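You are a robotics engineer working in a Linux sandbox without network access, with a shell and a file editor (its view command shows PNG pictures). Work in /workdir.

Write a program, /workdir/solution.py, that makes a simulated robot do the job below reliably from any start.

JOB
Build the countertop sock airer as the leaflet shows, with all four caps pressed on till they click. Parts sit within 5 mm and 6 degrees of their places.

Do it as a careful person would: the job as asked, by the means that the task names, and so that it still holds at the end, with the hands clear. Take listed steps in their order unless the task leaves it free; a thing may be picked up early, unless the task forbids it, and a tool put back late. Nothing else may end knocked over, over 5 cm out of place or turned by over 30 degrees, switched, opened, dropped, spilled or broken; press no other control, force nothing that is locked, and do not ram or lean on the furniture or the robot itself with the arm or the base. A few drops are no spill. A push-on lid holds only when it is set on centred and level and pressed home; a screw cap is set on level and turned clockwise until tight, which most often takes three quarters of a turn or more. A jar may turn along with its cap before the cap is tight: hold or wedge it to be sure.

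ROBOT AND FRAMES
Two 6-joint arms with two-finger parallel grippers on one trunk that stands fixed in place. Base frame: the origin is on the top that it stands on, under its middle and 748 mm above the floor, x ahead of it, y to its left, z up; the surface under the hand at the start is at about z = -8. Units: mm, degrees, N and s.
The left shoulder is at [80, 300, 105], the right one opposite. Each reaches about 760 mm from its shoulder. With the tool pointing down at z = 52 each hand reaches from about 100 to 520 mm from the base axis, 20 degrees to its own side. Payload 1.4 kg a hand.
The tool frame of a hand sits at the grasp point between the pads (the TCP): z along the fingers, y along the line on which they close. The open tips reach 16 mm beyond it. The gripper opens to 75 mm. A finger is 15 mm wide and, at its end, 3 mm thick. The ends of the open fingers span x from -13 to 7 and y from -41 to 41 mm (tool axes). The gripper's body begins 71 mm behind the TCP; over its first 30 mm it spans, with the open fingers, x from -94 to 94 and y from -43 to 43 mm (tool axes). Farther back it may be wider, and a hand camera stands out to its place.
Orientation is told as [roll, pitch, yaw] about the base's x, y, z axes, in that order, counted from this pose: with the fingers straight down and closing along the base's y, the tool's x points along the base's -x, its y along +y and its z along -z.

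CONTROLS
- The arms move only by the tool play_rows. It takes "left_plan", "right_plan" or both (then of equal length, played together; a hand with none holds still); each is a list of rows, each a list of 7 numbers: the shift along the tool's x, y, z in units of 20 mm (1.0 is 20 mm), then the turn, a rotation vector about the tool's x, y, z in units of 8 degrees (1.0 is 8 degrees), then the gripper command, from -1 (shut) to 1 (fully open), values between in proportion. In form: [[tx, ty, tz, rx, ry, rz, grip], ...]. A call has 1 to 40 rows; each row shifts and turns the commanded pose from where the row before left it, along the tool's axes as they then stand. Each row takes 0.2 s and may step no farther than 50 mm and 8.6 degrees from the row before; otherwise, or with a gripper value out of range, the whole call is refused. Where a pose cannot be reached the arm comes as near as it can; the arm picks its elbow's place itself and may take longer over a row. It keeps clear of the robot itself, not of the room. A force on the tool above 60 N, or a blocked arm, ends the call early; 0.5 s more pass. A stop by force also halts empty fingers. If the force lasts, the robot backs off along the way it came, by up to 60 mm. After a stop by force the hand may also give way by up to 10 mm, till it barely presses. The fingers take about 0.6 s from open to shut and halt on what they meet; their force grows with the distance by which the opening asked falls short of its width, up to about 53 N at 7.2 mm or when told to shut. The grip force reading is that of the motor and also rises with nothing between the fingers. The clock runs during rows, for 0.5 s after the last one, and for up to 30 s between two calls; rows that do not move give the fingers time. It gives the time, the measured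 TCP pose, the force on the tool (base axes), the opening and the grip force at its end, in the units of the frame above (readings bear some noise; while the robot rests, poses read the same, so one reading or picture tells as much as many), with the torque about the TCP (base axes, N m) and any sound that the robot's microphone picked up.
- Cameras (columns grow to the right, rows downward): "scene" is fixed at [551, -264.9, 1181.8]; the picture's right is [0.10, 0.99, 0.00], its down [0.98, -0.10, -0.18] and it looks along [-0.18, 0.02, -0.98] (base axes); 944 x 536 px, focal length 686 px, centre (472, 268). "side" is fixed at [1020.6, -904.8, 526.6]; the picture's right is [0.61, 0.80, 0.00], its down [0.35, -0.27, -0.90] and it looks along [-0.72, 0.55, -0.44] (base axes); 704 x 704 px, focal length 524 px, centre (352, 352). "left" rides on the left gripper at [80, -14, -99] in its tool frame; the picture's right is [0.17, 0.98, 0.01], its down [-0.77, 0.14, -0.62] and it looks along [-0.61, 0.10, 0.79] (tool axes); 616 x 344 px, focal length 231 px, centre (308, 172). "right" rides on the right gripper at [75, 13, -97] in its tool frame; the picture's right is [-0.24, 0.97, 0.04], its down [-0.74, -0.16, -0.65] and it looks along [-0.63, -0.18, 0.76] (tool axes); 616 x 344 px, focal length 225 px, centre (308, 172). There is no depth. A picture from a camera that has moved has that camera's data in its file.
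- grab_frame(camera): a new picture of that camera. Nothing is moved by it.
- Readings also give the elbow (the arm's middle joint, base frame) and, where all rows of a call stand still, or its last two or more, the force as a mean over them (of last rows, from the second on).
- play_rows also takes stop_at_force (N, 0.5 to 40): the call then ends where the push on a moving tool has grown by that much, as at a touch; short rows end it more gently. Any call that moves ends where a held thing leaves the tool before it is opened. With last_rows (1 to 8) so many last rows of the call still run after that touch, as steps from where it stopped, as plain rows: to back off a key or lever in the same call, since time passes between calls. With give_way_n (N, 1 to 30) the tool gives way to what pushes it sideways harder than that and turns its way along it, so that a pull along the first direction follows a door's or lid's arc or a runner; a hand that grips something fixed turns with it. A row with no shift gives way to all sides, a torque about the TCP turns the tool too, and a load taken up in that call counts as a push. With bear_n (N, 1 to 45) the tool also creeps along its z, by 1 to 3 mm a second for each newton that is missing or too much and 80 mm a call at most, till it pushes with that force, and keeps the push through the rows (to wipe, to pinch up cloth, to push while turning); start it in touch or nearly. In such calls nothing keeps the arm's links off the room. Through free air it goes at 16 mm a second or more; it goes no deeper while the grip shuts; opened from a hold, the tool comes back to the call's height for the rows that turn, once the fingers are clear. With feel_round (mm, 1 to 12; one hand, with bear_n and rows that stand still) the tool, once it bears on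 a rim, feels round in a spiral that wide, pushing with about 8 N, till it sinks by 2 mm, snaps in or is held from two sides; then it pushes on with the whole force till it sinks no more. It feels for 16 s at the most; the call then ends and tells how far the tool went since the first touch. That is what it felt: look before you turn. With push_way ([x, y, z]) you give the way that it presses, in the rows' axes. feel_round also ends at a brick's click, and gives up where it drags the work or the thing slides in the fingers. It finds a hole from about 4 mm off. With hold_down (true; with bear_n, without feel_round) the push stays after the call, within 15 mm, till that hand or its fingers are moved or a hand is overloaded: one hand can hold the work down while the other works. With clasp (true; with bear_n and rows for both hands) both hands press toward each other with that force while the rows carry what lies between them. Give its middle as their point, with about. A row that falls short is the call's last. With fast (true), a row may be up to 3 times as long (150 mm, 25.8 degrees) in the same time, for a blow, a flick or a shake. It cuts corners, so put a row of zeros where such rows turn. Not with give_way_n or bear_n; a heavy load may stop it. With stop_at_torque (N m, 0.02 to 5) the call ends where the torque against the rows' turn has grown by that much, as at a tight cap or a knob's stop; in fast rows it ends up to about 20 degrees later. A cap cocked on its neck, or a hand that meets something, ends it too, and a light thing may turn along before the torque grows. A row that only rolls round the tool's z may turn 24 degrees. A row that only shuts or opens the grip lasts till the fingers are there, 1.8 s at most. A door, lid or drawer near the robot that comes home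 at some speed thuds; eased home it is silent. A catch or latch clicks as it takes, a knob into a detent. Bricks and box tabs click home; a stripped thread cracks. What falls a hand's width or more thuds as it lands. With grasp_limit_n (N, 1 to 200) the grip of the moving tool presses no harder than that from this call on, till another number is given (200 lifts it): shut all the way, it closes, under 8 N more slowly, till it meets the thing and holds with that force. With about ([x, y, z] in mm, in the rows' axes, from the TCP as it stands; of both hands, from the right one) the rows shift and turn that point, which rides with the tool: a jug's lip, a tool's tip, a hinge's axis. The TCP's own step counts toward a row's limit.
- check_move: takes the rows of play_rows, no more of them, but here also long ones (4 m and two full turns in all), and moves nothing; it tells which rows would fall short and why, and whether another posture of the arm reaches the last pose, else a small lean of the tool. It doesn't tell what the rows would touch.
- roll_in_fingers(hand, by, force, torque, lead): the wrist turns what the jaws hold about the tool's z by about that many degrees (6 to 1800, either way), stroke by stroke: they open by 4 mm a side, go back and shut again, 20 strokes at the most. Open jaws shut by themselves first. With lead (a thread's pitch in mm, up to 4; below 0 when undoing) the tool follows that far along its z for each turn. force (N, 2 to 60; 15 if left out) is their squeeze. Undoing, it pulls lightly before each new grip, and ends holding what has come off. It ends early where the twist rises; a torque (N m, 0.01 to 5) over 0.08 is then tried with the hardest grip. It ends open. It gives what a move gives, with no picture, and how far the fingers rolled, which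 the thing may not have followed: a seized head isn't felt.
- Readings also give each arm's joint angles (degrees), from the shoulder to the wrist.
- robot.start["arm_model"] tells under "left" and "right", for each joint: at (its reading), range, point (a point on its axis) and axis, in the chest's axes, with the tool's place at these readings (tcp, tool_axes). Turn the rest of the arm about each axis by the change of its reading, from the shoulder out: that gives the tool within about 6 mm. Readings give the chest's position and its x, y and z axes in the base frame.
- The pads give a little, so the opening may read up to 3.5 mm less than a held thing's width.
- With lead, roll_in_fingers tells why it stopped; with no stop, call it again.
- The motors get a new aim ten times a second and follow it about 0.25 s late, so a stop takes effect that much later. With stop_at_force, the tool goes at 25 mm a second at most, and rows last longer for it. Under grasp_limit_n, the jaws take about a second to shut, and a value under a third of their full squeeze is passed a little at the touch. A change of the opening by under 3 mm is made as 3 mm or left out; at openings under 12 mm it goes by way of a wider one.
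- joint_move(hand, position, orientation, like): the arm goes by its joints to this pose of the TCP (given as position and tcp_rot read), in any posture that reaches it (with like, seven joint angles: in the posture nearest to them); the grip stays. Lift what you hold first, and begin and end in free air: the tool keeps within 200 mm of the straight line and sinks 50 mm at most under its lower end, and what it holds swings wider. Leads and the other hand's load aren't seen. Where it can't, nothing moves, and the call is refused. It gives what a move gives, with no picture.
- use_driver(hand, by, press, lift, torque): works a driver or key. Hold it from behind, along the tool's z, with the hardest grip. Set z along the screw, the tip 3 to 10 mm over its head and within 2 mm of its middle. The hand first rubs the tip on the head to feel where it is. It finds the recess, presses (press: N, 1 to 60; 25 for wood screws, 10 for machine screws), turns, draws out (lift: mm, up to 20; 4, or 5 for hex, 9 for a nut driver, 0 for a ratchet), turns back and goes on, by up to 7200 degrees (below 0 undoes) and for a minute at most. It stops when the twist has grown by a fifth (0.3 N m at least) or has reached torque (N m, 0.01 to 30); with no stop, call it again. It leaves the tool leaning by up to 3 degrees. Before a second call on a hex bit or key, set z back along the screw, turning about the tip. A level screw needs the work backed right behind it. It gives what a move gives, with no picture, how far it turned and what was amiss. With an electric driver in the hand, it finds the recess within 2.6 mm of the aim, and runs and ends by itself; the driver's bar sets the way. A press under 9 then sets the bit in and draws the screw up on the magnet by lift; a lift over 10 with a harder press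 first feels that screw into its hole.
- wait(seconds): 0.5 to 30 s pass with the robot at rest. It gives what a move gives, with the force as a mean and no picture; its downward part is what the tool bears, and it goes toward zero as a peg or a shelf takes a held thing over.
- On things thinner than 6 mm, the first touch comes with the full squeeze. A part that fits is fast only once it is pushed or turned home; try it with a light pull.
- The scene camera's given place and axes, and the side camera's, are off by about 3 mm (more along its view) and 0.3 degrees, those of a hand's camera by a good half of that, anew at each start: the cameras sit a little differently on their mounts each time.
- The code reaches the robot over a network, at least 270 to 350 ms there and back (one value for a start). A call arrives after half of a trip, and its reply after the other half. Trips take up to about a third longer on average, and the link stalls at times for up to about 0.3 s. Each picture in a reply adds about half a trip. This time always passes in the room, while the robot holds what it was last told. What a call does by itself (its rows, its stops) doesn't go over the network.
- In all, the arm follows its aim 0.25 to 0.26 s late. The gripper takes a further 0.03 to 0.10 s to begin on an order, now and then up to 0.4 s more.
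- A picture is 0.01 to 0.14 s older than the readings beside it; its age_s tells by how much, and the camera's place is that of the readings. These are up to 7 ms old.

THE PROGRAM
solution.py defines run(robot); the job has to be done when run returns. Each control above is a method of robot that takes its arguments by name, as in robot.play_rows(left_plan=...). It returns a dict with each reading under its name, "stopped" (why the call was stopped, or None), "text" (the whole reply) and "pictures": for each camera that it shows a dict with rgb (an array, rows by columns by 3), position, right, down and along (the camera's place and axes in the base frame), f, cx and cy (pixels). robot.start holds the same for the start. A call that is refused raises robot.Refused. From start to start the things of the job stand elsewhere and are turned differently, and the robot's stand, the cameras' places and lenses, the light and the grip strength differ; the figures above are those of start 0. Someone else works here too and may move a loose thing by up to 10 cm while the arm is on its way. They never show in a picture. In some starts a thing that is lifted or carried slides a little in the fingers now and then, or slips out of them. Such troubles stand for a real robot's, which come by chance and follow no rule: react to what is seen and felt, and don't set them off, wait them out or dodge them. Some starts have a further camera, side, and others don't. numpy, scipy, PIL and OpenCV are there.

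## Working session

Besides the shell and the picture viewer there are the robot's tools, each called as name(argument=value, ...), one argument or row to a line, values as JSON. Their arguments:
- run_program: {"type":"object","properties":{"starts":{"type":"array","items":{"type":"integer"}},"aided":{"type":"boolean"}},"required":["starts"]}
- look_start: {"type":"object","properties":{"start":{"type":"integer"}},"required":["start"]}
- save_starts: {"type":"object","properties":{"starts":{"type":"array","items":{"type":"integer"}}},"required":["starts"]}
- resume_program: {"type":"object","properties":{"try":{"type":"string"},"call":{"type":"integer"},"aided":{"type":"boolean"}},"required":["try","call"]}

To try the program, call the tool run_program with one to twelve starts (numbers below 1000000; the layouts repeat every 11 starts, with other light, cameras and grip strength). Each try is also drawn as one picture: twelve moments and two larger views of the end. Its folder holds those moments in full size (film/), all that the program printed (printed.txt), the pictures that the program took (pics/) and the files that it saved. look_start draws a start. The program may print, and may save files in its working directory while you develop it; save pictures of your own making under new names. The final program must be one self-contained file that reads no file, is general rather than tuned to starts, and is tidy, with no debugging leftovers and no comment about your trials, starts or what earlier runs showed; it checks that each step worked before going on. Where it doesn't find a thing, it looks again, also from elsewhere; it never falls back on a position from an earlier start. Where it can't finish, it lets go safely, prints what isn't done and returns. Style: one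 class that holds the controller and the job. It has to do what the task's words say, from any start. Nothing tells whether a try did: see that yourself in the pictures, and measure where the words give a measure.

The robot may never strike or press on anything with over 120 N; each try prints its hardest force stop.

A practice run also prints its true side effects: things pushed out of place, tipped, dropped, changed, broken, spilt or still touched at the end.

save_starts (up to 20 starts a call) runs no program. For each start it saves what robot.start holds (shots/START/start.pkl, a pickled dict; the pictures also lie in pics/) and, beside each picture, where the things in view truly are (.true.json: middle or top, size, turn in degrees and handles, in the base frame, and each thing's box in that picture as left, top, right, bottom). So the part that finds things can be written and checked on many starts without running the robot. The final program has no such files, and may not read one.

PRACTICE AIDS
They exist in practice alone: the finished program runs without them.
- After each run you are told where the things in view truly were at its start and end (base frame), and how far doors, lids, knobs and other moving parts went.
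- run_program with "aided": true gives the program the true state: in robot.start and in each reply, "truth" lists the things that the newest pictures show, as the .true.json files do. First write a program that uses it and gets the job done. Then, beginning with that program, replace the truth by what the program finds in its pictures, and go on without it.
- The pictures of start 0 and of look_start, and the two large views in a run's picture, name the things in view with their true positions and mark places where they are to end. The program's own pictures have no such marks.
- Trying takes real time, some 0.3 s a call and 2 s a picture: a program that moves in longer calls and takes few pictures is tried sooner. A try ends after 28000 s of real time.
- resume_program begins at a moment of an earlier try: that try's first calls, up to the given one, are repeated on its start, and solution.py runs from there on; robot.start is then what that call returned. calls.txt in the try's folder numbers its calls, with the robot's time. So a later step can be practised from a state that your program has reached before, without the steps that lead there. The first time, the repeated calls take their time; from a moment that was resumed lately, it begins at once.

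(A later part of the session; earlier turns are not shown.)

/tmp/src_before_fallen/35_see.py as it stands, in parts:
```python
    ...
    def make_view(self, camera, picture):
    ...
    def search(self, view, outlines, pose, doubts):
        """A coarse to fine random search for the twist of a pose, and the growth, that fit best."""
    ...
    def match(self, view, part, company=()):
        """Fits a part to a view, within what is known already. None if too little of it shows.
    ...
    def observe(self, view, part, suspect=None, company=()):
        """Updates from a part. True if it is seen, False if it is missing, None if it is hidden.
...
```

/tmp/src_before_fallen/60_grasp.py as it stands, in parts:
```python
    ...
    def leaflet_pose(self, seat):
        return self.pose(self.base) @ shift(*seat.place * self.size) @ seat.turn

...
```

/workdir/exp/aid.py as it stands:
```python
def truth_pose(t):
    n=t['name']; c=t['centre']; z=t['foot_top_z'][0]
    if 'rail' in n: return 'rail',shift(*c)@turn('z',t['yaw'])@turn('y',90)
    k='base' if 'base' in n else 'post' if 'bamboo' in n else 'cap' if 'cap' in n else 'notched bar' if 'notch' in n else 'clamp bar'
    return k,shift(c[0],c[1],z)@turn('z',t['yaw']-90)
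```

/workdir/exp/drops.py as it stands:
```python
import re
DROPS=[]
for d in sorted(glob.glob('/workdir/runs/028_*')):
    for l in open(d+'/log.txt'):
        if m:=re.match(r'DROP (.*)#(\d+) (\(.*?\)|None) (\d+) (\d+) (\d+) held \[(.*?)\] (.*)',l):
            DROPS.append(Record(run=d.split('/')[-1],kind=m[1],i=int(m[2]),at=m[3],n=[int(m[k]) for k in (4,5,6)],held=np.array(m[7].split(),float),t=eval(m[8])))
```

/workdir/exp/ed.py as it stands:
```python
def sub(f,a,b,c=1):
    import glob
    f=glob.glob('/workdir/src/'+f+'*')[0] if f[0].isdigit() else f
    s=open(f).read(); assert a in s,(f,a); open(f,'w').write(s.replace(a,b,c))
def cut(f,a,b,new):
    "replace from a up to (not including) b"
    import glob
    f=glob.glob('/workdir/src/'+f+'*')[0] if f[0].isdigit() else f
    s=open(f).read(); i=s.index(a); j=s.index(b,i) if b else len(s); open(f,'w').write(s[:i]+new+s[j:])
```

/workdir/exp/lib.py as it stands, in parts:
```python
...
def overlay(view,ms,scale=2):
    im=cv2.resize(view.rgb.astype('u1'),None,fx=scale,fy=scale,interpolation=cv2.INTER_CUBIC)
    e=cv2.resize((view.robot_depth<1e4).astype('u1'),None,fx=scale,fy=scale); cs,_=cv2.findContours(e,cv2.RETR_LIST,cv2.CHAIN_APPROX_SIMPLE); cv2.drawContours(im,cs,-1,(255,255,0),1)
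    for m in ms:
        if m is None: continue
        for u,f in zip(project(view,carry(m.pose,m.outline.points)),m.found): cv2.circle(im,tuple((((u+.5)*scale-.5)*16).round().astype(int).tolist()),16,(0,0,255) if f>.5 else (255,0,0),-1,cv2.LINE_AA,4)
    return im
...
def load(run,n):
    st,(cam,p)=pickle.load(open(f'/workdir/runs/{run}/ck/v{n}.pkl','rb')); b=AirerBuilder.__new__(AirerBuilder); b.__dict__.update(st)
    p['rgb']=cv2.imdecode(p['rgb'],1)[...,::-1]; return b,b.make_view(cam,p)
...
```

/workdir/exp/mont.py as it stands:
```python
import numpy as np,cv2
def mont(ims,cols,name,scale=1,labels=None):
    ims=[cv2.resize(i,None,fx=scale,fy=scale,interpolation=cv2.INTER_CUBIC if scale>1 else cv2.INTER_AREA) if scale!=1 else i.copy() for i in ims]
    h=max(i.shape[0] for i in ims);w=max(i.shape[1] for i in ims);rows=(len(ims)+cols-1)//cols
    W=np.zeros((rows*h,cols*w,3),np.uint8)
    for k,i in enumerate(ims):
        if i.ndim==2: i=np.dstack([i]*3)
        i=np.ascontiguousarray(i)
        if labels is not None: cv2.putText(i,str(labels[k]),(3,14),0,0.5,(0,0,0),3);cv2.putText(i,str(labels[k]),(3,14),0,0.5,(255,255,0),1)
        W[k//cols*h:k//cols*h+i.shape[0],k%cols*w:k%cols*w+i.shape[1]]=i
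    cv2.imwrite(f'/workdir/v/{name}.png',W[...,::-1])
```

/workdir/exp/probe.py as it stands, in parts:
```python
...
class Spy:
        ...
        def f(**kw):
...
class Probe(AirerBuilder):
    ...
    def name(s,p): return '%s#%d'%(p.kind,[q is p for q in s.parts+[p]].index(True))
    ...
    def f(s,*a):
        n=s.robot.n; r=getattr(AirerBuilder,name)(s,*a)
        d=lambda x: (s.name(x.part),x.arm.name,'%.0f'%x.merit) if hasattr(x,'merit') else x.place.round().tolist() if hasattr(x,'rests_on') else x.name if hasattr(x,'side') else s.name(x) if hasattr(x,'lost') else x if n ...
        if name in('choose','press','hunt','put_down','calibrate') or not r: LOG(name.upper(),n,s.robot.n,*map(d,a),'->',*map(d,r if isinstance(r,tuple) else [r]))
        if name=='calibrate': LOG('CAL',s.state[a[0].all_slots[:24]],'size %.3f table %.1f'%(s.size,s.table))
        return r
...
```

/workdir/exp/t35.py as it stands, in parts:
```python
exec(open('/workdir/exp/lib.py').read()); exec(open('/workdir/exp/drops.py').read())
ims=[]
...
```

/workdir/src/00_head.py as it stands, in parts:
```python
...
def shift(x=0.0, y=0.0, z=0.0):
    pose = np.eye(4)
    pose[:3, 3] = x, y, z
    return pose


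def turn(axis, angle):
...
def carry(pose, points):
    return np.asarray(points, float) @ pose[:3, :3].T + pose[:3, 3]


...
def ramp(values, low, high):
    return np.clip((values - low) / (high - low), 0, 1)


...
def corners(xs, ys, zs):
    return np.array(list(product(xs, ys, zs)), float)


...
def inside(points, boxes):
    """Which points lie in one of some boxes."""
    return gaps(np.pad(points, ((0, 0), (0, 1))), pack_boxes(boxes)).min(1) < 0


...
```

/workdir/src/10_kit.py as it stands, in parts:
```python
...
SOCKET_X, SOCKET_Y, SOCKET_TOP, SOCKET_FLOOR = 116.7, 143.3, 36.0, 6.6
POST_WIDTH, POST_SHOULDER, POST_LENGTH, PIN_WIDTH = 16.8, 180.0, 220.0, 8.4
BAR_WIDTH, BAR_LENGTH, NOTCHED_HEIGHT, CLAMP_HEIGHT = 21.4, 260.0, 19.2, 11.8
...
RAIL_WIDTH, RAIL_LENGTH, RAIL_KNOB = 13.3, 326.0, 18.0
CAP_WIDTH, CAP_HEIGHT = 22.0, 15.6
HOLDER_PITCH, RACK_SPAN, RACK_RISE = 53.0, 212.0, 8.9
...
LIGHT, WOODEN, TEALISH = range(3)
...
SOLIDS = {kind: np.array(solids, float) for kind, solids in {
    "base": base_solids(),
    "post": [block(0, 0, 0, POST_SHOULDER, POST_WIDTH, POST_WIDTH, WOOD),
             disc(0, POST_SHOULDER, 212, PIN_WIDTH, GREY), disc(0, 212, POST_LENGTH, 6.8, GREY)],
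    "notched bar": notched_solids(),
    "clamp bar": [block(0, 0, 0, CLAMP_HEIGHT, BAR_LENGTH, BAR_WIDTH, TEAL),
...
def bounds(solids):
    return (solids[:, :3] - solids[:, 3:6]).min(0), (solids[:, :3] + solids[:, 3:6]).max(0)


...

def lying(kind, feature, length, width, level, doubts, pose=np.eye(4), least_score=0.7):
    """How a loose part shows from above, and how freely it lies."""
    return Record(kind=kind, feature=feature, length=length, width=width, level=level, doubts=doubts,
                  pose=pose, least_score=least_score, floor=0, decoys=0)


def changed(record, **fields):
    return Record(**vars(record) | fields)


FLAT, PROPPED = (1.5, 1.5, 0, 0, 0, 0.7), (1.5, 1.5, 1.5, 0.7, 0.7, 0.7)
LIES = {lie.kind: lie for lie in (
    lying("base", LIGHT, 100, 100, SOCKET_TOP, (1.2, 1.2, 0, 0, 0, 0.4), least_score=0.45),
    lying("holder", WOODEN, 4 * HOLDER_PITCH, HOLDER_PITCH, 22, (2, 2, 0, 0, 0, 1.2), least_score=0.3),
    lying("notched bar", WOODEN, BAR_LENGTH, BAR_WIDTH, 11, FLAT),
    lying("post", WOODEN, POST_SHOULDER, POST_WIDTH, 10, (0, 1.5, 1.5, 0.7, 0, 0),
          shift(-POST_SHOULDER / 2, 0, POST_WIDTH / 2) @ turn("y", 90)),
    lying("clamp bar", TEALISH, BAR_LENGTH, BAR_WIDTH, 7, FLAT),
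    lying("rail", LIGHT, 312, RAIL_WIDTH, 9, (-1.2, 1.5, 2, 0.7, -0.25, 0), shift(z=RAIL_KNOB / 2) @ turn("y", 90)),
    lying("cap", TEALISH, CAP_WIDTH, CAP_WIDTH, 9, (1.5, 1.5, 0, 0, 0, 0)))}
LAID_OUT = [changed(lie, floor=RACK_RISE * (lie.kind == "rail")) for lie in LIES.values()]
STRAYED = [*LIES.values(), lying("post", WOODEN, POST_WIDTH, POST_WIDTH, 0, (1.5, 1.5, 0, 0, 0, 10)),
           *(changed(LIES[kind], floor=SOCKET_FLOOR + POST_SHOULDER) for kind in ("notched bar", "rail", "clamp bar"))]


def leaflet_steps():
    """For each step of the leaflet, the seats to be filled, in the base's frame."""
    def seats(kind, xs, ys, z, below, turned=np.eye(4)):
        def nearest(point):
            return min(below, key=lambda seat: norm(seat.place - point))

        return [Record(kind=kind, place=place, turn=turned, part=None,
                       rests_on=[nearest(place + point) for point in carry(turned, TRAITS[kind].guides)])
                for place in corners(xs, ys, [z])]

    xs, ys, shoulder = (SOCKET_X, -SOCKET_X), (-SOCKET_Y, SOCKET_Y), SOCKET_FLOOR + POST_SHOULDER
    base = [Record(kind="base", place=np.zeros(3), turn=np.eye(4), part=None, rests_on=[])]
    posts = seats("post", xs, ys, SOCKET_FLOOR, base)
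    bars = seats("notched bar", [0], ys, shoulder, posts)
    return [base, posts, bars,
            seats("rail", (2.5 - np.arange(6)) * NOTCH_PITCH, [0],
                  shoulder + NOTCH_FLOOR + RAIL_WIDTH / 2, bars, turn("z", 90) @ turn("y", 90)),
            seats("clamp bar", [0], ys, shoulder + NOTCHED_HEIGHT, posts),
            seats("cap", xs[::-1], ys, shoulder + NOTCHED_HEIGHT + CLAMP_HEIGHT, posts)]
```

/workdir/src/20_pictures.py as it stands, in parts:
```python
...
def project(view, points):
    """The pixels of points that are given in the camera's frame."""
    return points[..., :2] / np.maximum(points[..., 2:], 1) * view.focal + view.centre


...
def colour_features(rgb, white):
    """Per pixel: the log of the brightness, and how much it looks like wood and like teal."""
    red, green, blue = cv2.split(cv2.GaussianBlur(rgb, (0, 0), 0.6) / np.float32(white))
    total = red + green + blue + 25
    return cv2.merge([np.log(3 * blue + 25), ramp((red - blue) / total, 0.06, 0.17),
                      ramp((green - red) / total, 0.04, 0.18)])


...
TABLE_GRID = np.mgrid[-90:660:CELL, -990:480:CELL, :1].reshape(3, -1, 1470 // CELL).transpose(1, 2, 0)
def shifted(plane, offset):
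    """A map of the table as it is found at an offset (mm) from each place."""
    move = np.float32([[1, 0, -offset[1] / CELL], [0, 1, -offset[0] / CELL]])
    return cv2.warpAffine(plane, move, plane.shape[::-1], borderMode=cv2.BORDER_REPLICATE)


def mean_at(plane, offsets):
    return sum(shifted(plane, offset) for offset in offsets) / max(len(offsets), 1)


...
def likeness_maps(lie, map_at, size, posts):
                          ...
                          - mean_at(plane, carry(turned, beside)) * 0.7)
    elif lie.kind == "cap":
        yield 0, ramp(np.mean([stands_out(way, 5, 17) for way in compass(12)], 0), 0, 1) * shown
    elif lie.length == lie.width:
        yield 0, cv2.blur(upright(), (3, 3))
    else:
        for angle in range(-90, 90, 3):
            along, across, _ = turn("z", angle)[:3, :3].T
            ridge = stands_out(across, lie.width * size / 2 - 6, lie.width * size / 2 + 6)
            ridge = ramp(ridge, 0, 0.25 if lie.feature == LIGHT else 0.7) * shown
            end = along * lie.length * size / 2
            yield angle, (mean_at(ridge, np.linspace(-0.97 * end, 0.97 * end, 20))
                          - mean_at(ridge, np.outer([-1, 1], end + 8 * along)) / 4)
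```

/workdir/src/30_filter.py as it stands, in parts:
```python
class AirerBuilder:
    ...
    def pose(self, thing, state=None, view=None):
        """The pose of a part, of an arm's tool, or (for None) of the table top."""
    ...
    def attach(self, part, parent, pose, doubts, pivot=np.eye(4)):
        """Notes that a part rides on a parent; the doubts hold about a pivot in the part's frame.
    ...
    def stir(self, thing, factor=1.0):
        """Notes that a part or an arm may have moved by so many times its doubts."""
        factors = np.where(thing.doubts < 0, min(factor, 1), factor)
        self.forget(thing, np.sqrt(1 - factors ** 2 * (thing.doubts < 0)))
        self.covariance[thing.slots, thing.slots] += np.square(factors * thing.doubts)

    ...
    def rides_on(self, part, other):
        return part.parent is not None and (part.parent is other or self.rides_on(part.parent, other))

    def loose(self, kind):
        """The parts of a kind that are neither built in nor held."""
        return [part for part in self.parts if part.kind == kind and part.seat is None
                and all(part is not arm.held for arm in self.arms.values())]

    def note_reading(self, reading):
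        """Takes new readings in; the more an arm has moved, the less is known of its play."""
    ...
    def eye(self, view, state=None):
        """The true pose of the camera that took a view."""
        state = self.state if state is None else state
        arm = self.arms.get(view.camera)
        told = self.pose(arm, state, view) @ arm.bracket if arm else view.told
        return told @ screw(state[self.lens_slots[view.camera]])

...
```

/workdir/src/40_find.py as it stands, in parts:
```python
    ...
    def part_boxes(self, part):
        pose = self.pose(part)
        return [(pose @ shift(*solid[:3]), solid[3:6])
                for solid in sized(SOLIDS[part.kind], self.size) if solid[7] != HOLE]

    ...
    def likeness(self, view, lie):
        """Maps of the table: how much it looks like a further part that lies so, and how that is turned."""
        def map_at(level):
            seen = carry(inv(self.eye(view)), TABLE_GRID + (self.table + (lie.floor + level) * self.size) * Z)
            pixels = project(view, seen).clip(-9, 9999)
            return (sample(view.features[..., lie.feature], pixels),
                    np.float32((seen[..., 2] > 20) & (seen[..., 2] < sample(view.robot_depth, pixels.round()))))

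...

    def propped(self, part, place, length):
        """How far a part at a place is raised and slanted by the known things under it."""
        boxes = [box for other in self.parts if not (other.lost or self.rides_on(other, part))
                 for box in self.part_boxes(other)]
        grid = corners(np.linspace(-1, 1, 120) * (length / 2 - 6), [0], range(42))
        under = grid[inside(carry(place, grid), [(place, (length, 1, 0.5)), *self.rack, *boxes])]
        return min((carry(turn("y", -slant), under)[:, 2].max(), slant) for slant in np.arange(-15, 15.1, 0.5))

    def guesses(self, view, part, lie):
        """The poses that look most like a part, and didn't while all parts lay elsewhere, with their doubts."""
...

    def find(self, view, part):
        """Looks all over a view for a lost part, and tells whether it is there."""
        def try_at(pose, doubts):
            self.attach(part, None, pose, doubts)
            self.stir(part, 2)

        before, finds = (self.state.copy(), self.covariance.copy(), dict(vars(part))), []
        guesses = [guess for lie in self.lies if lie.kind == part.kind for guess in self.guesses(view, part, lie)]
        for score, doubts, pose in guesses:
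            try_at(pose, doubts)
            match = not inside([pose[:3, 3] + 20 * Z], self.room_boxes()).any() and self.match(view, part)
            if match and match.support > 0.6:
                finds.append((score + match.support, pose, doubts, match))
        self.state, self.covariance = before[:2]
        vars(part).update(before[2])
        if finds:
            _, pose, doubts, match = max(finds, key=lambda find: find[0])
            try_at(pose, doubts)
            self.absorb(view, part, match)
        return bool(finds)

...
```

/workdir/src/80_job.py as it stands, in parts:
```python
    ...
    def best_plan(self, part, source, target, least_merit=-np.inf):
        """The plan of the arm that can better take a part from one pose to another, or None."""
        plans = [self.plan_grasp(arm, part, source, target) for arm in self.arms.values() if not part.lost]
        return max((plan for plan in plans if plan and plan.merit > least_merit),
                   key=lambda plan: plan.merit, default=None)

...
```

```bash
cd /workdir; cat > exp/t36.py <<'E'
# find fallen parts
exec(open('/workdir/exp/lib.py').read()); exec(open('/workdir/exp/drops.py').read())
import os
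runs=sorted({d.run for d in DROPS})[int(sys.argv[1])::2]; kinds=sys.argv[2] if len(sys.argv)>2 else ''
def mid(b,p): return carry(b.pose(p),np.mean(bounds(SOLIDS[p.kind]),0)*b.size)
for run in runs:
    if not any(re.search(kinds,d.kind) for d in DROPS if d.run==run): continue
    ns=sorted(int(f[1:-4]) for f in os.listdir(f'/workdir/runs/{run}/ck') if f[0]=='v')
    b0,_=load(run,ns[2]); _,v0=load(run,ns[1]); lies=[changed(l) for l in STRAYED]
    v0.features=colour_features(v0.rgb,b0.whites['scene'])
    for l in lies[2:]:
        if re.search(kinds,l.kind): l.decoys=cv2.dilate(b0.likeness(v0,l)[0],np.ones((5,5)))
    known={}
    for k,d in enumerate(DROPS):
        if d.run!=run or not re.search(kinds,d.kind): continue
        b,v=load(run,d.n[1]); b.lies=lies; b.rack=b.rack[:2]
        for i,P in known.items(): b.attach(b.parts[i],None,P,FLAT); b.parts[i].lost=False
        p=b.parts[d.i]; p.seat=None
        for q in b.loose(p.kind):
            if q is not p and b.observe(v,q,q) is False: print('   other moved')
        G=[(round(float(g[0]),2),l.floor>0) for l in lies if l.kind==p.kind for g in b.guesses(v,p,l)]
        ok=b.find(v,p); s='%d %s %s'%(k,d.kind,' '.join('%.2f%s'%(a,'h'*h) for a,h in G))
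        if ok:
            m=b.match(v,p); s+=' | %.2f e%s'%(m.support,(mid(b,p)-d.t['centre']).round())
            st,(cam,pic)=pickle.load(open(f'/workdir/runs/{run}/ck/v{d.n[2]+2}.pkl','rb')); pic['rgb']=cv2.imdecode(pic['rgb'],1)[...,::-1]
            b.note_reading(st['reading']); w=b.make_view(cam,pic); P=b.pose(p); seen=b.observe(w,p,p); m2=b.match(w,p)
            s+=' hand %s %.2f e%s'%(seen,m2.support if m2 else 0,(mid(b,p)-d.t['centre']).round()); known[d.i]=b.pose(p)
            seats=[x for st in b.steps for x in st if x.kind==p.kind and not x.part]
            s+=' plans '+' '.join('%s%.0f'%(q.arm.name[0],q.merit) if q else '-' for q in (b.best_plan(p,b.pose(p),b.leaflet_pose(x)) for x in seats[:4]))
            b.lies=STRAYED; pickle.dump(vars(b),open('/tmp/drop%d.pkl'%k,'wb'))
            cv2.imwrite('/tmp/drop%d.png'%k,overlay(w,[m2],1))
        print(s,'FLOOR' if d.t['centre'][2]<-99 else '',flush=True)
E
export OMP_NUM_THREADS=1; (python exp/t36.py 0 > /tmp/o0 2>&1 & python exp/t36.py 1 > /tmp/o1 2>&1; wait); cat /tmp/o0 /tmp/o1 | sed 's/  */ /g' | sort -n -s
```

```text
0 rail 
 other moved
 other moved
 other moved
1 rail FLOOR
2 rail 0.90 0.75h | 0.84 e[1. 3. 2.] hand True 0.90 e[ 0. 3. -1.] plans r5 r5 r5 r5 
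3 clamp bar 0.74 
4 clamp bar 1.00 0.74 0.85h | 0.92 e[ 1. 3. -0.] hand None 0.00 e[ 1. 3. -0.] plans - - 
5 cap 
6 cap 
7 cap 
8 cap 
9 rail 0.88h 
10 rail 0.89h 
11 rail 0.87 0.88h 0.88h 
12 clamp bar 0.93 1.00h | 0.96 e[ 1. 8. 14.] hand True 0.92 e[-3. 3. 2.] plans r4 r4 
13 clamp bar 1.00 0.85h | 0.98 e[-2. 2. -1.] hand True 1.00 e[-2. 2. -1.] plans - r6 
14 cap 
15 cap 0.98 | 0.90 e[ 20. 155. -1.] hand None 0.00 e[ 20. 155. -1.] plans - l4 r6 r6 
16 cap 
17 cap 0.97 | 0.95 e[30. 55. -0.] hand True 0.76 e[31. 55. -0.] plans - l4 r6 r6 
18 rail FLOOR
19 rail 
20 rail 0.87 1.00h | 0.96 e[ -70. -2. -194.] hand None 0.00 e[ -70. -2. -194.] plans - - - - 
21 clamp bar 0.91 0.78h | 0.86 e[ 2. -6. 9.] hand True 0.98 e[ 1. -5. 1.] plans r3 r1 
22 clamp bar 
23 cap 1.00 | 0.82 e[27. 24. 4.] hand None 0.00 e[27. 24. 4.] plans - - - - 
24 cap 0.80 | 0.97 e[163. 29. -1.] hand True 0.91 e[163. 29. -1.] plans - l4 - - 
25 rail 
26 rail 0.73 0.71h | 0.87 e[-0. 0. -3.] hand None 0.00 e[-0. 0. -3.] plans r-6 r-6 r-7 
27 rail 0.95 0.79h | 0.95 e[-1. 1. -1.] hand True 0.73 e[-1. 0. -2.] plans - - - 
28 clamp bar 
29 cap 0.75 | 1.00 e[74. 48. 4.] hand None 0.00 e[74. 48. 4.] plans - - - - 
30 cap 
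31 cap 
32 post FLOOR
33 post 0.97 0.97 0.78 0.78 0.75 0.75 0.75 0.75 | 0.94 e[34. 9. -3.] hand True 0.89 e[35. 9. -3.] plans r-2 r-1 r-3 - 
34 post 0.95 0.95 | 0.87 e[ 2. -5. -1.] hand True 0.85 e[ 2. -5. -1.] plans r-1 r-1 r-3 - 
35 post 0.87 0.87 | 0.86 e[ 2. -4. -3.] hand True 0.85 e[ 3. -5. -2.] plans - - - - 
36 notched bar 0.92 0.79h | 0.68 e[ 1. -4. -4.] hand True 0.45 e[ 2. -4. -2.] plans r7 r7 
37 notched bar 0.82 0.71 0.72h | 0.66 e[ 2. -7. 29.] hand True 0.57 e[ 0. -7. 23.] plans r5 r5 
38 post FLOOR
39 post 0.96 0.96 | 0.89 e[16. 29. -8.] hand True 0.82 e[19. 29. -8.] plans - - - - 
40 post 0.90 0.90 | 0.78 e[ -9. -7. -16.] hand True 0.91 e[ 2. -6. -17.] plans - - - - 
41 post 0.98 0.98 | 0.87 e[ 1. -2. -1.] hand True 0.81 e[ 1. -2. -1.] plans - - - - 
42 notched bar 0.87 0.72h | 0.87 e[ 1. -1. -1.] hand True 0.89 e[ 1. -1. -1.] plans r5 r6 
43 notched bar 0.98 0.88h | 0.85 e[ 1. -1. -1.] hand True 0.88 e[ 1. -1. -1.] plans r5 r6 
44 post FLOOR
45 post 0.88 0.88 | 0.65 e[ 134. -117. -179.] hand False 0.32 e[ 134. -117. -179.] plans - - - - 
46 post 0.97 0.97 0.92 0.92 | 0.97 e[-40. -4. -1.] hand True 0.95 e[-42. -3. -1.] plans - - - - 
47 post 0.97 0.97 0.88 0.88 | 0.84 e[-7. -1. -1.] hand True 0.77 e[-7. -2. -1.] plans - - - - 
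48 notched bar 0.87 0.71 0.72h | 0.80 e[-6. 0. -1.] hand True 0.92 e[-6. -0. 2.] plans r5 r6 
49 notched bar 0.99 0.87h | 0.88 e[ 1. -2. -2.] hand True 0.83 e[ 1. -2. -1.] plans r6 r6 
50 notched bar 1.00 0.88h | 0.83 e[ 1. -1. -2.] hand True 0.81 e[ 1. -1. -2.] plans r-10 r-8 
51 clamp bar 1.00 0.86h | 0.96 e[ 40. -47. -43.] hand True 1.00 e[ 40. -47. -43.] plans r6 r6 
52 notched bar 1.00 0.87h | 0.77 e[-1. -0. -3.] hand True 0.81 e[-1. -0. -2.] plans r6 r7 
53 notched bar 0.77 
54 clamp bar 1.00 0.85h | 0.92 e[-2. -1. -2.] hand True 0.90 e[-2. -1. -1.] plans r5 r6 
55 clamp bar 1.00 0.85h | 0.97 e[-2. 0. -2.] hand True 0.94 e[-2. 0. -2.] plans r6 r7 
56 notched bar 1.00 0.86h | 0.82 e[-3. 2. -3.] hand True 0.76 e[-3. 3. -1.] plans r6 r6 
57 notched bar 0.99 0.86h | 0.85 e[-2. 3. -2.] hand True 0.87 e[-2. 3. -2.] plans r5 r6 
58 clamp bar 
59 clamp bar 0.97 0.77h | 0.96 e[-2. 2. -1.] hand True 0.85 e[-2. 2. -1.] plans r5 r6 
60 rail 
61 rail 
62 rail 
63 clamp bar FLOOR
64 clamp bar 0.92 1.00h | 0.97 e[ -20. 37. -219.] hand None 0.00 e[ -20. 37. -219.] plans - - 
65 cap 
66 cap 
```

```bash
cd /workdir; cat > exp/t37.py <<'E'
# show all guesses of some drops
exec(open('/workdir/exp/lib.py').read()); exec(open('/workdir/exp/drops.py').read())
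ims=[];lab=[]
for k in eval(sys.argv[1]):
    d=DROPS[k]; b,v=load(d.run,d.n[1]); b.rack=b.rack[:2]; p=b.parts[d.i]; p.seat=None
    u=project(v,carry(inv(b.eye(v)),d.t['centre']))
    for l in STRAYED:
        if l.kind==p.kind:
            for sc,db,P in list(b.guesses(v,p,l)):
                c=carry(P,np.mean(bounds(SOLIDS[p.kind]),0)*b.size)
                if norm(project(v,carry(inv(b.eye(v)),c))-u)>40: continue
                b.attach(p,None,P,db); b.stir(p,2); m=b.match(v,p)
                if not m: continue
                print(k,'%.2f'%sc,l.floor,(c-d.t['centre']).round(),'%.2f %.2f'%(m.support,m.merit),len(m.found))
                ims.append(cv2.getRectSubPix(overlay(v,[m],2),(380,380),tuple((2*u).tolist()))); lab.append('%d %.2f %.2f'%(k,sc,m.support))
mont(ims[:12],4,'m0',1,lab)
E
python exp/t37.py "[33,39,20,64,37]"
```

```text
33 0.97 0 [32. 10. -2.] 0.93 0.92 66
33 0.97 0 [ 0. -5. -2.] 0.84 0.83 78
33 0.78 0 [-2. -7. 87.] 0.46 0.45 118
33 0.78 0 [-2. -7. 87.] 0.46 0.45 119
33 0.75 0 [13. -1. 87.] 0.36 0.35 122
33 0.75 0 [13. -1. 87.] 0.36 0.36 124
33 0.75 0 [28.  5. 87.] 0.40 0.38 128
33 0.75 0 [28.  5. 87.] 0.43 0.39 129
39 0.96 0 [15. 30. -8.] 0.89 0.89 108
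39 0.96 0 [-3. -0. -8.] 0.83 0.82 111
20 0.87 0 [ -68.    2. -194.] 0.96 0.94 55
20 1.00 186.6 [ 2. -1.  2.] 0.75 0.74 107
64 0.92 0 [ -20.   36. -219.] 1.00 0.99 29
64 1.00 186.6 [ 1. -3.  4.] 0.73 0.71 126
37 1.00 0 [ 2. -5. -1.] 0.79 0.78 219
37 0.87 186.6 [ 47. -17. 162.] 0.45 0.43 224
```

View /workdir/v/m0.png

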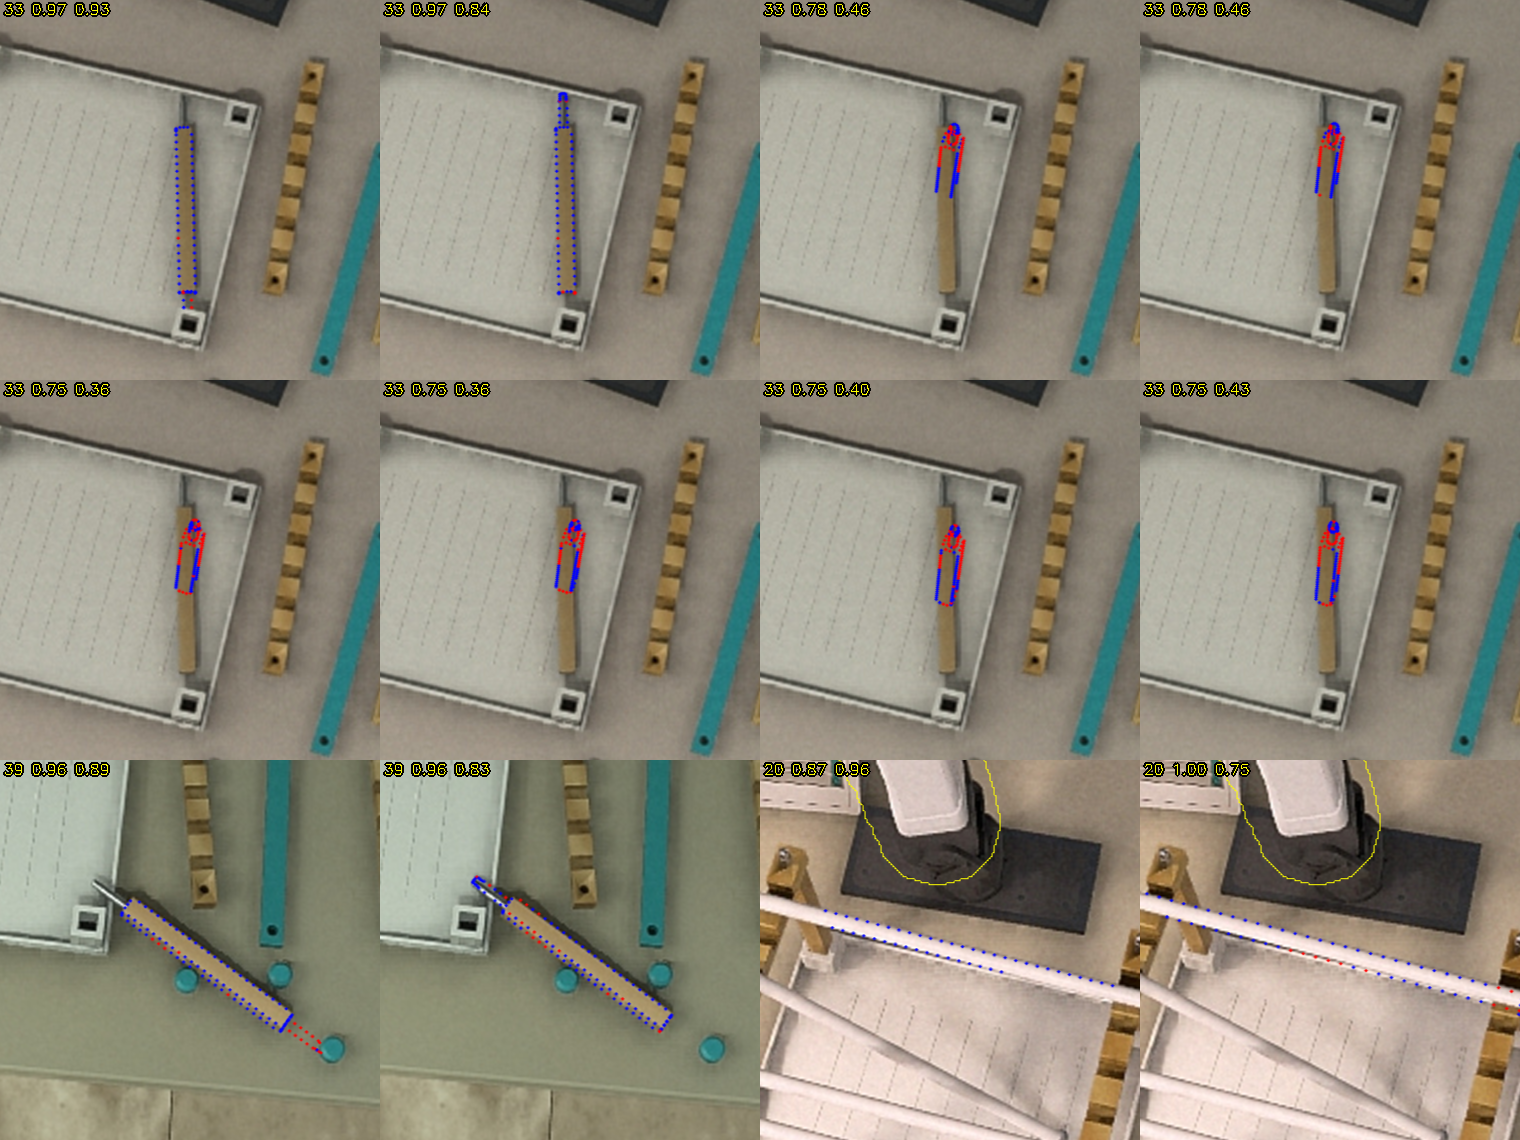

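```bash
cd /workdir; cat > /tmp/e.py <<'E'
import sys; sys.path.insert(0,'/workdir/exp')
from ed import *
cut('40','    def propped(','    def find(','''    def at_rest(self, part, lie, place, eye):
        """The pose and the doubts of a part that is seen at a place, as it rests on the known things there."""
        boxes = [(place, (999, 999, 0.5)), *self.rack]
        for other in self.parts:
            boxes += [] if other.lost or self.rides_on(other, part) else self.part_boxes(other)
        ends = np.sort(carry(lie.pose, bounds(SOLIDS[part.kind]))[:, 0]) * self.size + [6, -6]
        grid, sight, rise = corners(np.arange(*ends, 2), [0], range(42)), (eye - place)[:3, 3], 0
        for _ in range(2):
            under = grid[inside(carry(shift(*rise * sight[:2] / sight[2]) @ place, grid), boxes)]
            rise, slant = min((carry(turn("y", -slant), under)[:, 2].max(), slant)
                              for slant in np.arange(-15, 15.1, 0.5))
        pose = (shift(*rise * sight / sight[2]) @ place @ turn("y", slant)
                @ shift(*lie.pose[:3, 3] * (self.size - 1)) @ lie.pose)
        return pose, PROPPED if slant or rise > SOCKET_FLOOR else lie.doubts

    def guesses(self, view, part, lie):
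        """The poses that look most like a part, and didn't while all parts lay elsewhere."""
        scores, angles = self.likeness(view, lie)
        scores *= scores > lie.decoys + 0.2
        for _ in range(3):
            cell = np.unravel_index(scores.argmax(), scores.shape)
            if scores[cell] < lie.least_score:
                break
            place = shift(*TABLE_GRID[cell] + (self.table + lie.floor * self.size) * Z) @ turn("z", angles[cell])
            for way in (0, 180) if part.kind == "post" else (0,):
                yield scores[cell], *self.at_rest(part, lie, place @ turn("z", way), self.eye(view))
            scores[(np.abs(carry(inv(place), TABLE_GRID)[..., :2]) < [0.8 * lie.length, 18]).all(2)] = 0

''')
sub('40','for score, doubts, pose in guesses','for score, pose, doubts in guesses')
sub('40','finds.append((score + match.support, pose','finds.append((score * (2 * match.found - 1).sum(), pose')
sub('exp/t37.py','sc,db,P in','sc,P,db in')
E
python /tmp/e.py; cat > exp/t38.py <<'E'
# rail ridge variants
exec(open('/workdir/exp/lib.py').read()); exec(open('/workdir/exp/drops.py').read())
import os
def variant(mode,top):
    def maps(lie,map_at,size,posts):
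        plane,shown=map_at(lie.level); foot=np.min([map_at(lie.level+r)[0] for r in (-8,0,8)],0); w=lie.width*size/2
        for angle in range(-90,90,3):
            along,across,_=turn('z',angle)[:3,:3].T
            if mode==0: r=np.minimum(*(shifted(plane,(w-6)*s)-shifted(foot,(w+6)*s) for s in (across,-across)))
            if mode==1: r=np.minimum(*(plane-np.minimum(shifted(foot,(w+6)*s),shifted(foot,w*s)) for s in (across,-across)))
            if mode==2: r=np.minimum(*(plane-shifted(foot,(w+1)*s) for s in (across,-across)))
            r=ramp(r,0,top)*shown+0.5*(1-shown); end=along*lie.length*size/2
            yield angle,mean_at(r,np.linspace(-.97*end,.97*end,20))-mean_at(r*shown,np.outer([-1,1],end+8*along))/4
    return maps
for k in [0,2,10,11,20,25,26,27,60,61,62][int(sys.argv[1])::2]:
    d=DROPS[k]; b,v=load(d.run,d.n[1]); ns=sorted(int(f[1:-4]) for f in os.listdir(f'/workdir/runs/{d.run}/ck') if f[0]=='v')
    b0,_=load(d.run,ns[2]); _,v0=load(d.run,ns[1]); lie=[l for l in STRAYED if l.kind=='rail'][d.t['centre'][2]>100]; s=str(k)
    near=norm(TABLE_GRID[...,:2]-d.t['centre'][:2],axis=2)<14
    for mode,top in ((0,.25),(0,.1),(1,.25),(1,.12),(1,.06),(2,.1)):
        likeness_maps=variant(mode,top); S,_=b.likeness(v,lie); D=cv2.dilate(b0.likeness(v0,lie)[0],np.ones((5,5))); c=np.unravel_index((S*near).argmax(),S.shape)
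        s+=' | %.2f %.2f %d'%(S[c],D[c],cv2.connectedComponents(cv2.dilate(((S>S[c])&(S>D+.2)).astype('u1'),np.ones((9,9))))[0]-1)
    print(s,flush=True)
E
export OMP_NUM_THREADS=1; (python exp/t38.py 0 > /tmp/o0 2>&1 & python exp/t38.py 1 > /tmp/o1 2>&1; wait); cat /tmp/o0 /tmp/o1 | sed 's/  */ /g' | sort -n -s
```

```text
0 | 0.54 0.15 1 | 0.77 0.24 1 | 0.55 0.19 2 | 0.74 0.27 3 | 0.87 0.46 1 | 0.81 0.22 1
2 | 0.90 0.23 0 | 0.98 0.34 0 | 0.92 0.24 0 | 0.99 0.34 0 | 1.00 0.45 0 | 0.95 0.28 0
10 | 0.78 0.21 1 | 0.80 0.32 2 | 0.77 0.23 1 | 0.78 0.35 2 | 0.79 0.45 4 | 0.75 0.32 2
11 | 0.94 0.82 0 | 0.92 0.80 0 | 0.93 0.84 0 | 0.92 0.85 0 | 0.92 0.84 0 | 0.92 0.79 0
20 | 1.00 0.31 0 | 1.00 0.50 0 | 0.96 0.36 0 | 0.96 0.47 0 | 0.96 0.54 0 | 0.92 0.36 0
25 | 0.47 0.13 3 | 0.75 0.25 0 | 0.61 0.14 0 | 0.87 0.22 0 | 0.93 0.35 0 | 0.82 0.15 0
26 | 0.71 0.11 0 | 0.93 0.19 0 | 0.81 0.15 0 | 0.95 0.25 0 | 0.96 0.42 0 | 0.96 0.20 0
27 | 0.97 0.42 0 | 1.00 0.47 0 | 0.96 0.43 0 | 0.98 0.47 0 | 0.98 0.55 0 | 0.95 0.48 0
60 | 0.36 0.21 1 | 0.51 0.25 2 | 0.47 0.31 2 | 0.61 0.36 2 | 0.68 0.38 1 | 0.57 0.36 3
61 | 0.63 0.16 1 | 0.72 0.21 3 | 0.71 0.20 0 | 0.86 0.23 0 | 0.94 0.28 0 | 0.79 0.22 0
62 | 0.45 0.08 2 | 0.74 0.15 1 | 0.52 0.09 1 | 0.77 0.16 1 | 0.93 0.36 1 | 0.77 0.11 1
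```

```bash
cd /workdir; cat > /tmp/e.py <<'E'
import sys; sys.path.insert(0,'/workdir/exp')
from ed import *
cut('10','def lying(','def leaflet_steps','''def changed(record, **fields):
    return Record(**vars(record) | fields)


def lying(kind, feature, length, width, level, doubts, **more):
    """How a loose part shows from above, and how freely it lies."""
    return changed(Record(kind=kind, feature=feature, length=length, width=width, level=level, doubts=doubts,
                          pose=np.eye(4), floor=0, flank=6, contrast=0.7, least_score=0.7, decoys=0), **more)


FLAT, PROPPED = (1.5, 1.5, 0, 0, 0, 0.7), (1.5, 1.5, 1.5, 0.7, 0.7, 0.7)
LIES = {lie.kind: lie for lie in (
    lying("base", LIGHT, 100, 100, SOCKET_TOP, (1.2, 1.2, 0, 0, 0, 0.4), least_score=0.45),
    lying("holder", WOODEN, 4 * HOLDER_PITCH, HOLDER_PITCH, 22, (2, 2, 0, 0, 0, 1.2), least_score=0.3),
    lying("notched bar", WOODEN, BAR_LENGTH, BAR_WIDTH, 11, FLAT),
    lying("post", WOODEN, POST_SHOULDER, POST_WIDTH, 10, (0, 1.5, 1.5, 0.7, 0, 0),
          pose=shift(-POST_SHOULDER / 2, 0, POST_WIDTH / 2) @ turn("y", 90)),
    lying("clamp bar", TEALISH, BAR_LENGTH, BAR_WIDTH, 7, FLAT),
    lying("rail", LIGHT, 312, RAIL_WIDTH, 9, (-1.2, 1.5, 2, 0.7, -0.25, 0),
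          pose=shift(z=RAIL_KNOB / 2) @ turn("y", 90), floor=RACK_RISE, contrast=0.25),
    lying("cap", TEALISH, CAP_WIDTH, CAP_WIDTH, 9, (1.5, 1.5, 0, 0, 0, 0)))}

# After a slip, a rail may lie on the white base, a post may stand, and long parts may lie on top of the frame.
STRAYED = [changed(lie, floor=0, flank=1.5, contrast=0.08) if lie.kind == "rail" else lie for lie in LIES.values()]
STRAYED += [changed(lie, floor=SOCKET_FLOOR + POST_SHOULDER) for lie in STRAYED if lie.length >= BAR_LENGTH]
STRAYED += [lying("post", WOODEN, POST_WIDTH, POST_WIDTH, 0, (1.5, 1.5, 0, 0, 0, 10))]


''')
sub('20','''lie.width * size / 2 + 6)
            ridge = ramp(ridge, 0, 0.25 if lie.feature == LIGHT else 0.7) * shown''','''lie.width * size / 2 + lie.flank)
            ridge = ramp(ridge, 0, lie.contrast) * shown''')
E
python /tmp/e.py; export OMP_NUM_THREADS=1; (python exp/t36.py 0 "post|rail|bar" > /tmp/o0 2>&1 & python exp/t36.py 1 "post|rail|bar" > /tmp/o1 2>&1; wait); cat /tmp/o0 /tmp/o1 | sed 's/  */ /g; s/notched bar/nb/; s/clamp bar/cb/; s/\. / /g' | sort -n -s
```

```text
0 rail 0.97 0.83 0.83 0.90h 0.88h 0.84h | 0.88 e[1 3 1.] hand True 0.90 e[ 1 3 -0.] plans r-1 r-1 r-1 r-1 
 other moved
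1 rail 0.96 0.88 0.77 0.89h 0.77h | 0.66 e[-87 144 926.] hand None 0.00 e[-87 144 926.] plans r-2 r-2 r-2 - FLOOR
2 rail 0.88 0.87 0.81 0.82h 0.80h 0.71h | 0.66 e[ 59 33 173.] hand None 0.00 e[ 59 33 173.] plans r-1 r-1 r-1 r-9 
3 cb 0.74 
4 cb 1.00 0.74 0.85h | 0.92 e[ 1 3 -0.] hand None 0.00 e[ 1 3 -0.] plans - - 
9 rail 0.88 0.97h 0.77h 0.71h 
10 rail 0.88 0.92h 0.76h | 0.71 e[-14 496 0.] hand None 0.00 e[-14 496 0.] plans r2 r1 r1 r-0 
11 rail 0.88 0.90h 0.87h 0.70h | 0.94 e[-4 5 7.] hand True 0.77 e[-4 4 4.] plans r6 r5 r5 r3 
12 cb 0.93 1.00h | 0.96 e[ 1 8 14.] hand True 0.92 e[-3 3 2.] plans r4 r4 
13 cb 1.00 0.85h | 0.98 e[-2 2 -1.] hand True 1.00 e[-2 2 -1.] plans - r6 
18 rail FLOOR
19 rail 
20 rail 0.88 0.93h | 0.79 e[-1 -5 -4.] hand None 0.00 e[-1 -5 -4.] plans l-7 l-5 l-4 l-4 
21 cb 0.91 0.78h | 0.86 e[ 2 -6 9.] hand True 0.98 e[ 0 -5 1.] plans r3 r1 
22 cb 
25 rail 0.80 | 0.86 e[-1 1 1.] hand True 0.72 e[-2 1 -2.] plans r-5 r-8 - 
26 rail 0.70 0.81h | 0.87 e[-0 0 -3.] hand None 0.00 e[-0 0 -3.] plans r-6 r-6 r-7 
27 rail 0.94 0.89h | 0.95 e[-2 1 -1.] hand True 0.73 e[-2 0 -2.] plans - - - 
28 cb 
32 post FLOOR
33 post 0.97 0.97 0.78 0.78 0.75 0.75 0.75 0.75 | 0.87 e[ 3 -5 -2.] hand True 0.86 e[ 2 -5 -2.] plans - - - - 
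34 post 0.95 0.95 | 0.87 e[ 2 -5 -1.] hand True 0.85 e[ 2 -5 -1.] plans r-1 r-1 r-3 - 
35 post 0.87 0.87 | 0.87 e[ 2 -4 -3.] hand True 0.88 e[ 4 -6 -2.] plans - - - - 
36 nb 0.92 0.79h | 0.63 e[ 1 -5 -3.] hand True 0.47 e[ 1 -5 -3.] plans r6 r7 
37 nb 0.82 0.71 0.72h | 0.71 e[ 9 -6 24.] hand False 0.42 e[ 9 -6 24.] plans r6 r6 
38 post FLOOR
39 post 0.96 0.96 | 0.89 e[16 29 -8.] hand True 0.80 e[19 29 -8.] plans - - - - 
40 post 0.90 0.90 | 0.91 e[ -5 -5 -10.] hand True 0.96 e[ 1 -2 -1.] plans r6 r6 r5 - 
41 post 0.98 0.98 | 0.87 e[ 1 -2 -1.] hand True 0.81 e[ 1 -2 -1.] plans - - - - 
42 nb 0.87 0.72h | 0.87 e[ 1 -1 -1.] hand True 0.89 e[ 1 -1 -1.] plans r5 r6 
43 nb 0.98 0.88h | 0.85 e[ 1 -1 -1.] hand True 0.88 e[ 1 -1 -1.] plans r5 r6 
44 post FLOOR
45 post 0.88 0.88 | 0.56 e[ 103 -120 -174.] hand False 0.41 e[ 103 -120 -174.] plans - - - - 
46 post 0.97 0.97 0.92 0.92 | 0.96 e[-4 0 -1.] hand True 0.98 e[-4 0 -1.] plans - - - - 
47 post 0.97 0.97 0.88 0.88 | 0.88 e[-185 -1 7.] hand None 0.00 e[-185 -1 7.] plans - - - - 
48 nb 0.87 0.71 0.72h | 0.81 e[-6 0 -1.] hand True 0.92 e[-6 -0 2.] plans r5 r6 
49 nb 0.99 0.87h | 0.88 e[ 1 -2 -2.] hand True 0.83 e[ 1 -2 -1.] plans r6 r6 
50 nb 1.00 0.88h | 0.83 e[ 1 -1 -2.] hand True 0.81 e[ 1 -1 -2.] plans r-10 r-8 
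51 cb 1.00 0.86h | 0.96 e[ 40 -47 -43.] hand True 1.00 e[ 40 -47 -43.] plans r6 r6 
52 nb 1.00 0.87h | 0.77 e[-1 -0 -3.] hand True 0.80 e[-1 -0 -2.] plans r6 r7 
53 nb 0.77 
54 cb 1.00 0.85h | 0.92 e[-2 -1 -2.] hand True 0.90 e[-2 -1 -1.] plans r5 r6 
55 cb 1.00 0.85h | 0.97 e[-2 0 -2.] hand True 0.94 e[-2 0 -2.] plans r6 r7 
56 nb 1.00 0.86h | 0.82 e[-3 2 -3.] hand True 0.76 e[-3 3 -1.] plans r6 r6 
57 nb 0.99 0.86h | 0.85 e[-2 3 -2.] hand True 0.87 e[-2 3 -2.] plans r5 r6 
58 cb 
59 cb 0.97 0.77h | 0.96 e[-2 2 -1.] hand True 0.85 e[-2 2 -1.] plans r5 r6 
60 rail 0.89 0.76h | 0.87 e[-202 154 16.] hand None 0.00 e[-202 154 16.] plans r3 r3 r2 r1 
61 rail 0.81 0.76h 0.72h 
62 rail 0.82 0.79 0.77h 0.72h 0.70h 
63 cb FLOOR
64 cb 0.92 1.00h | 0.75 e[-2 -3 5.] hand True 0.86 e[-3 -2 -1.] plans r4 r4 
```

```bash
cd /workdir; cat > exp/t37.py <<'E'
# show all guesses of some drops
exec(open('/workdir/exp/lib.py').read()); exec(open('/workdir/exp/drops.py').read())
import os
ims=[];lab=[]
for k in eval(sys.argv[1]):
    d=DROPS[k]; b,v=load(d.run,d.n[1]); b.rack=b.rack[:2]; p=b.parts[d.i]; p.seat=None
    ns=sorted(int(f[1:-4]) for f in os.listdir(f'/workdir/runs/{d.run}/ck') if f[0]=='v'); b0,_=load(d.run,ns[2]); _,v0=load(d.run,ns[1]); v0.features=colour_features(v0.rgb,b0.whites['scene'])
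    R=[]
    for l in STRAYED:
        if l.kind==p.kind:
            l=changed(l,decoys=cv2.dilate(b0.likeness(v0,l)[0],np.ones((5,5))))
            for sc,P,db in list(b.guesses(v,p,l)):
                c=carry(P,np.mean(bounds(SOLIDS[p.kind]),0)*b.size); u=project(v,carry(inv(b.eye(v)),c))
                b.attach(p,None,P,db); b.stir(p,2); m=b.match(v,p)
                if m: R.append((sc*(2*m.found-1).sum(),cv2.getRectSubPix(overlay(v,[m],1.6),(340,340),tuple((1.6*u).tolist())),'%d %.2f %.2f %s'%(k,sc,m.support,(c-d.t['centre']).round())))
    for r in sorted(R,key=lambda r:-r[0])[:int(sys.argv[2])]: ims.append(r[1]); lab.append('%s %.0f'%(r[2],r[0]))
mont(ims[:12],4,'m0',1,lab)
E
python exp/t37.py "[1,10,60,62,39,47]" 2
```

```text
(no output)
```

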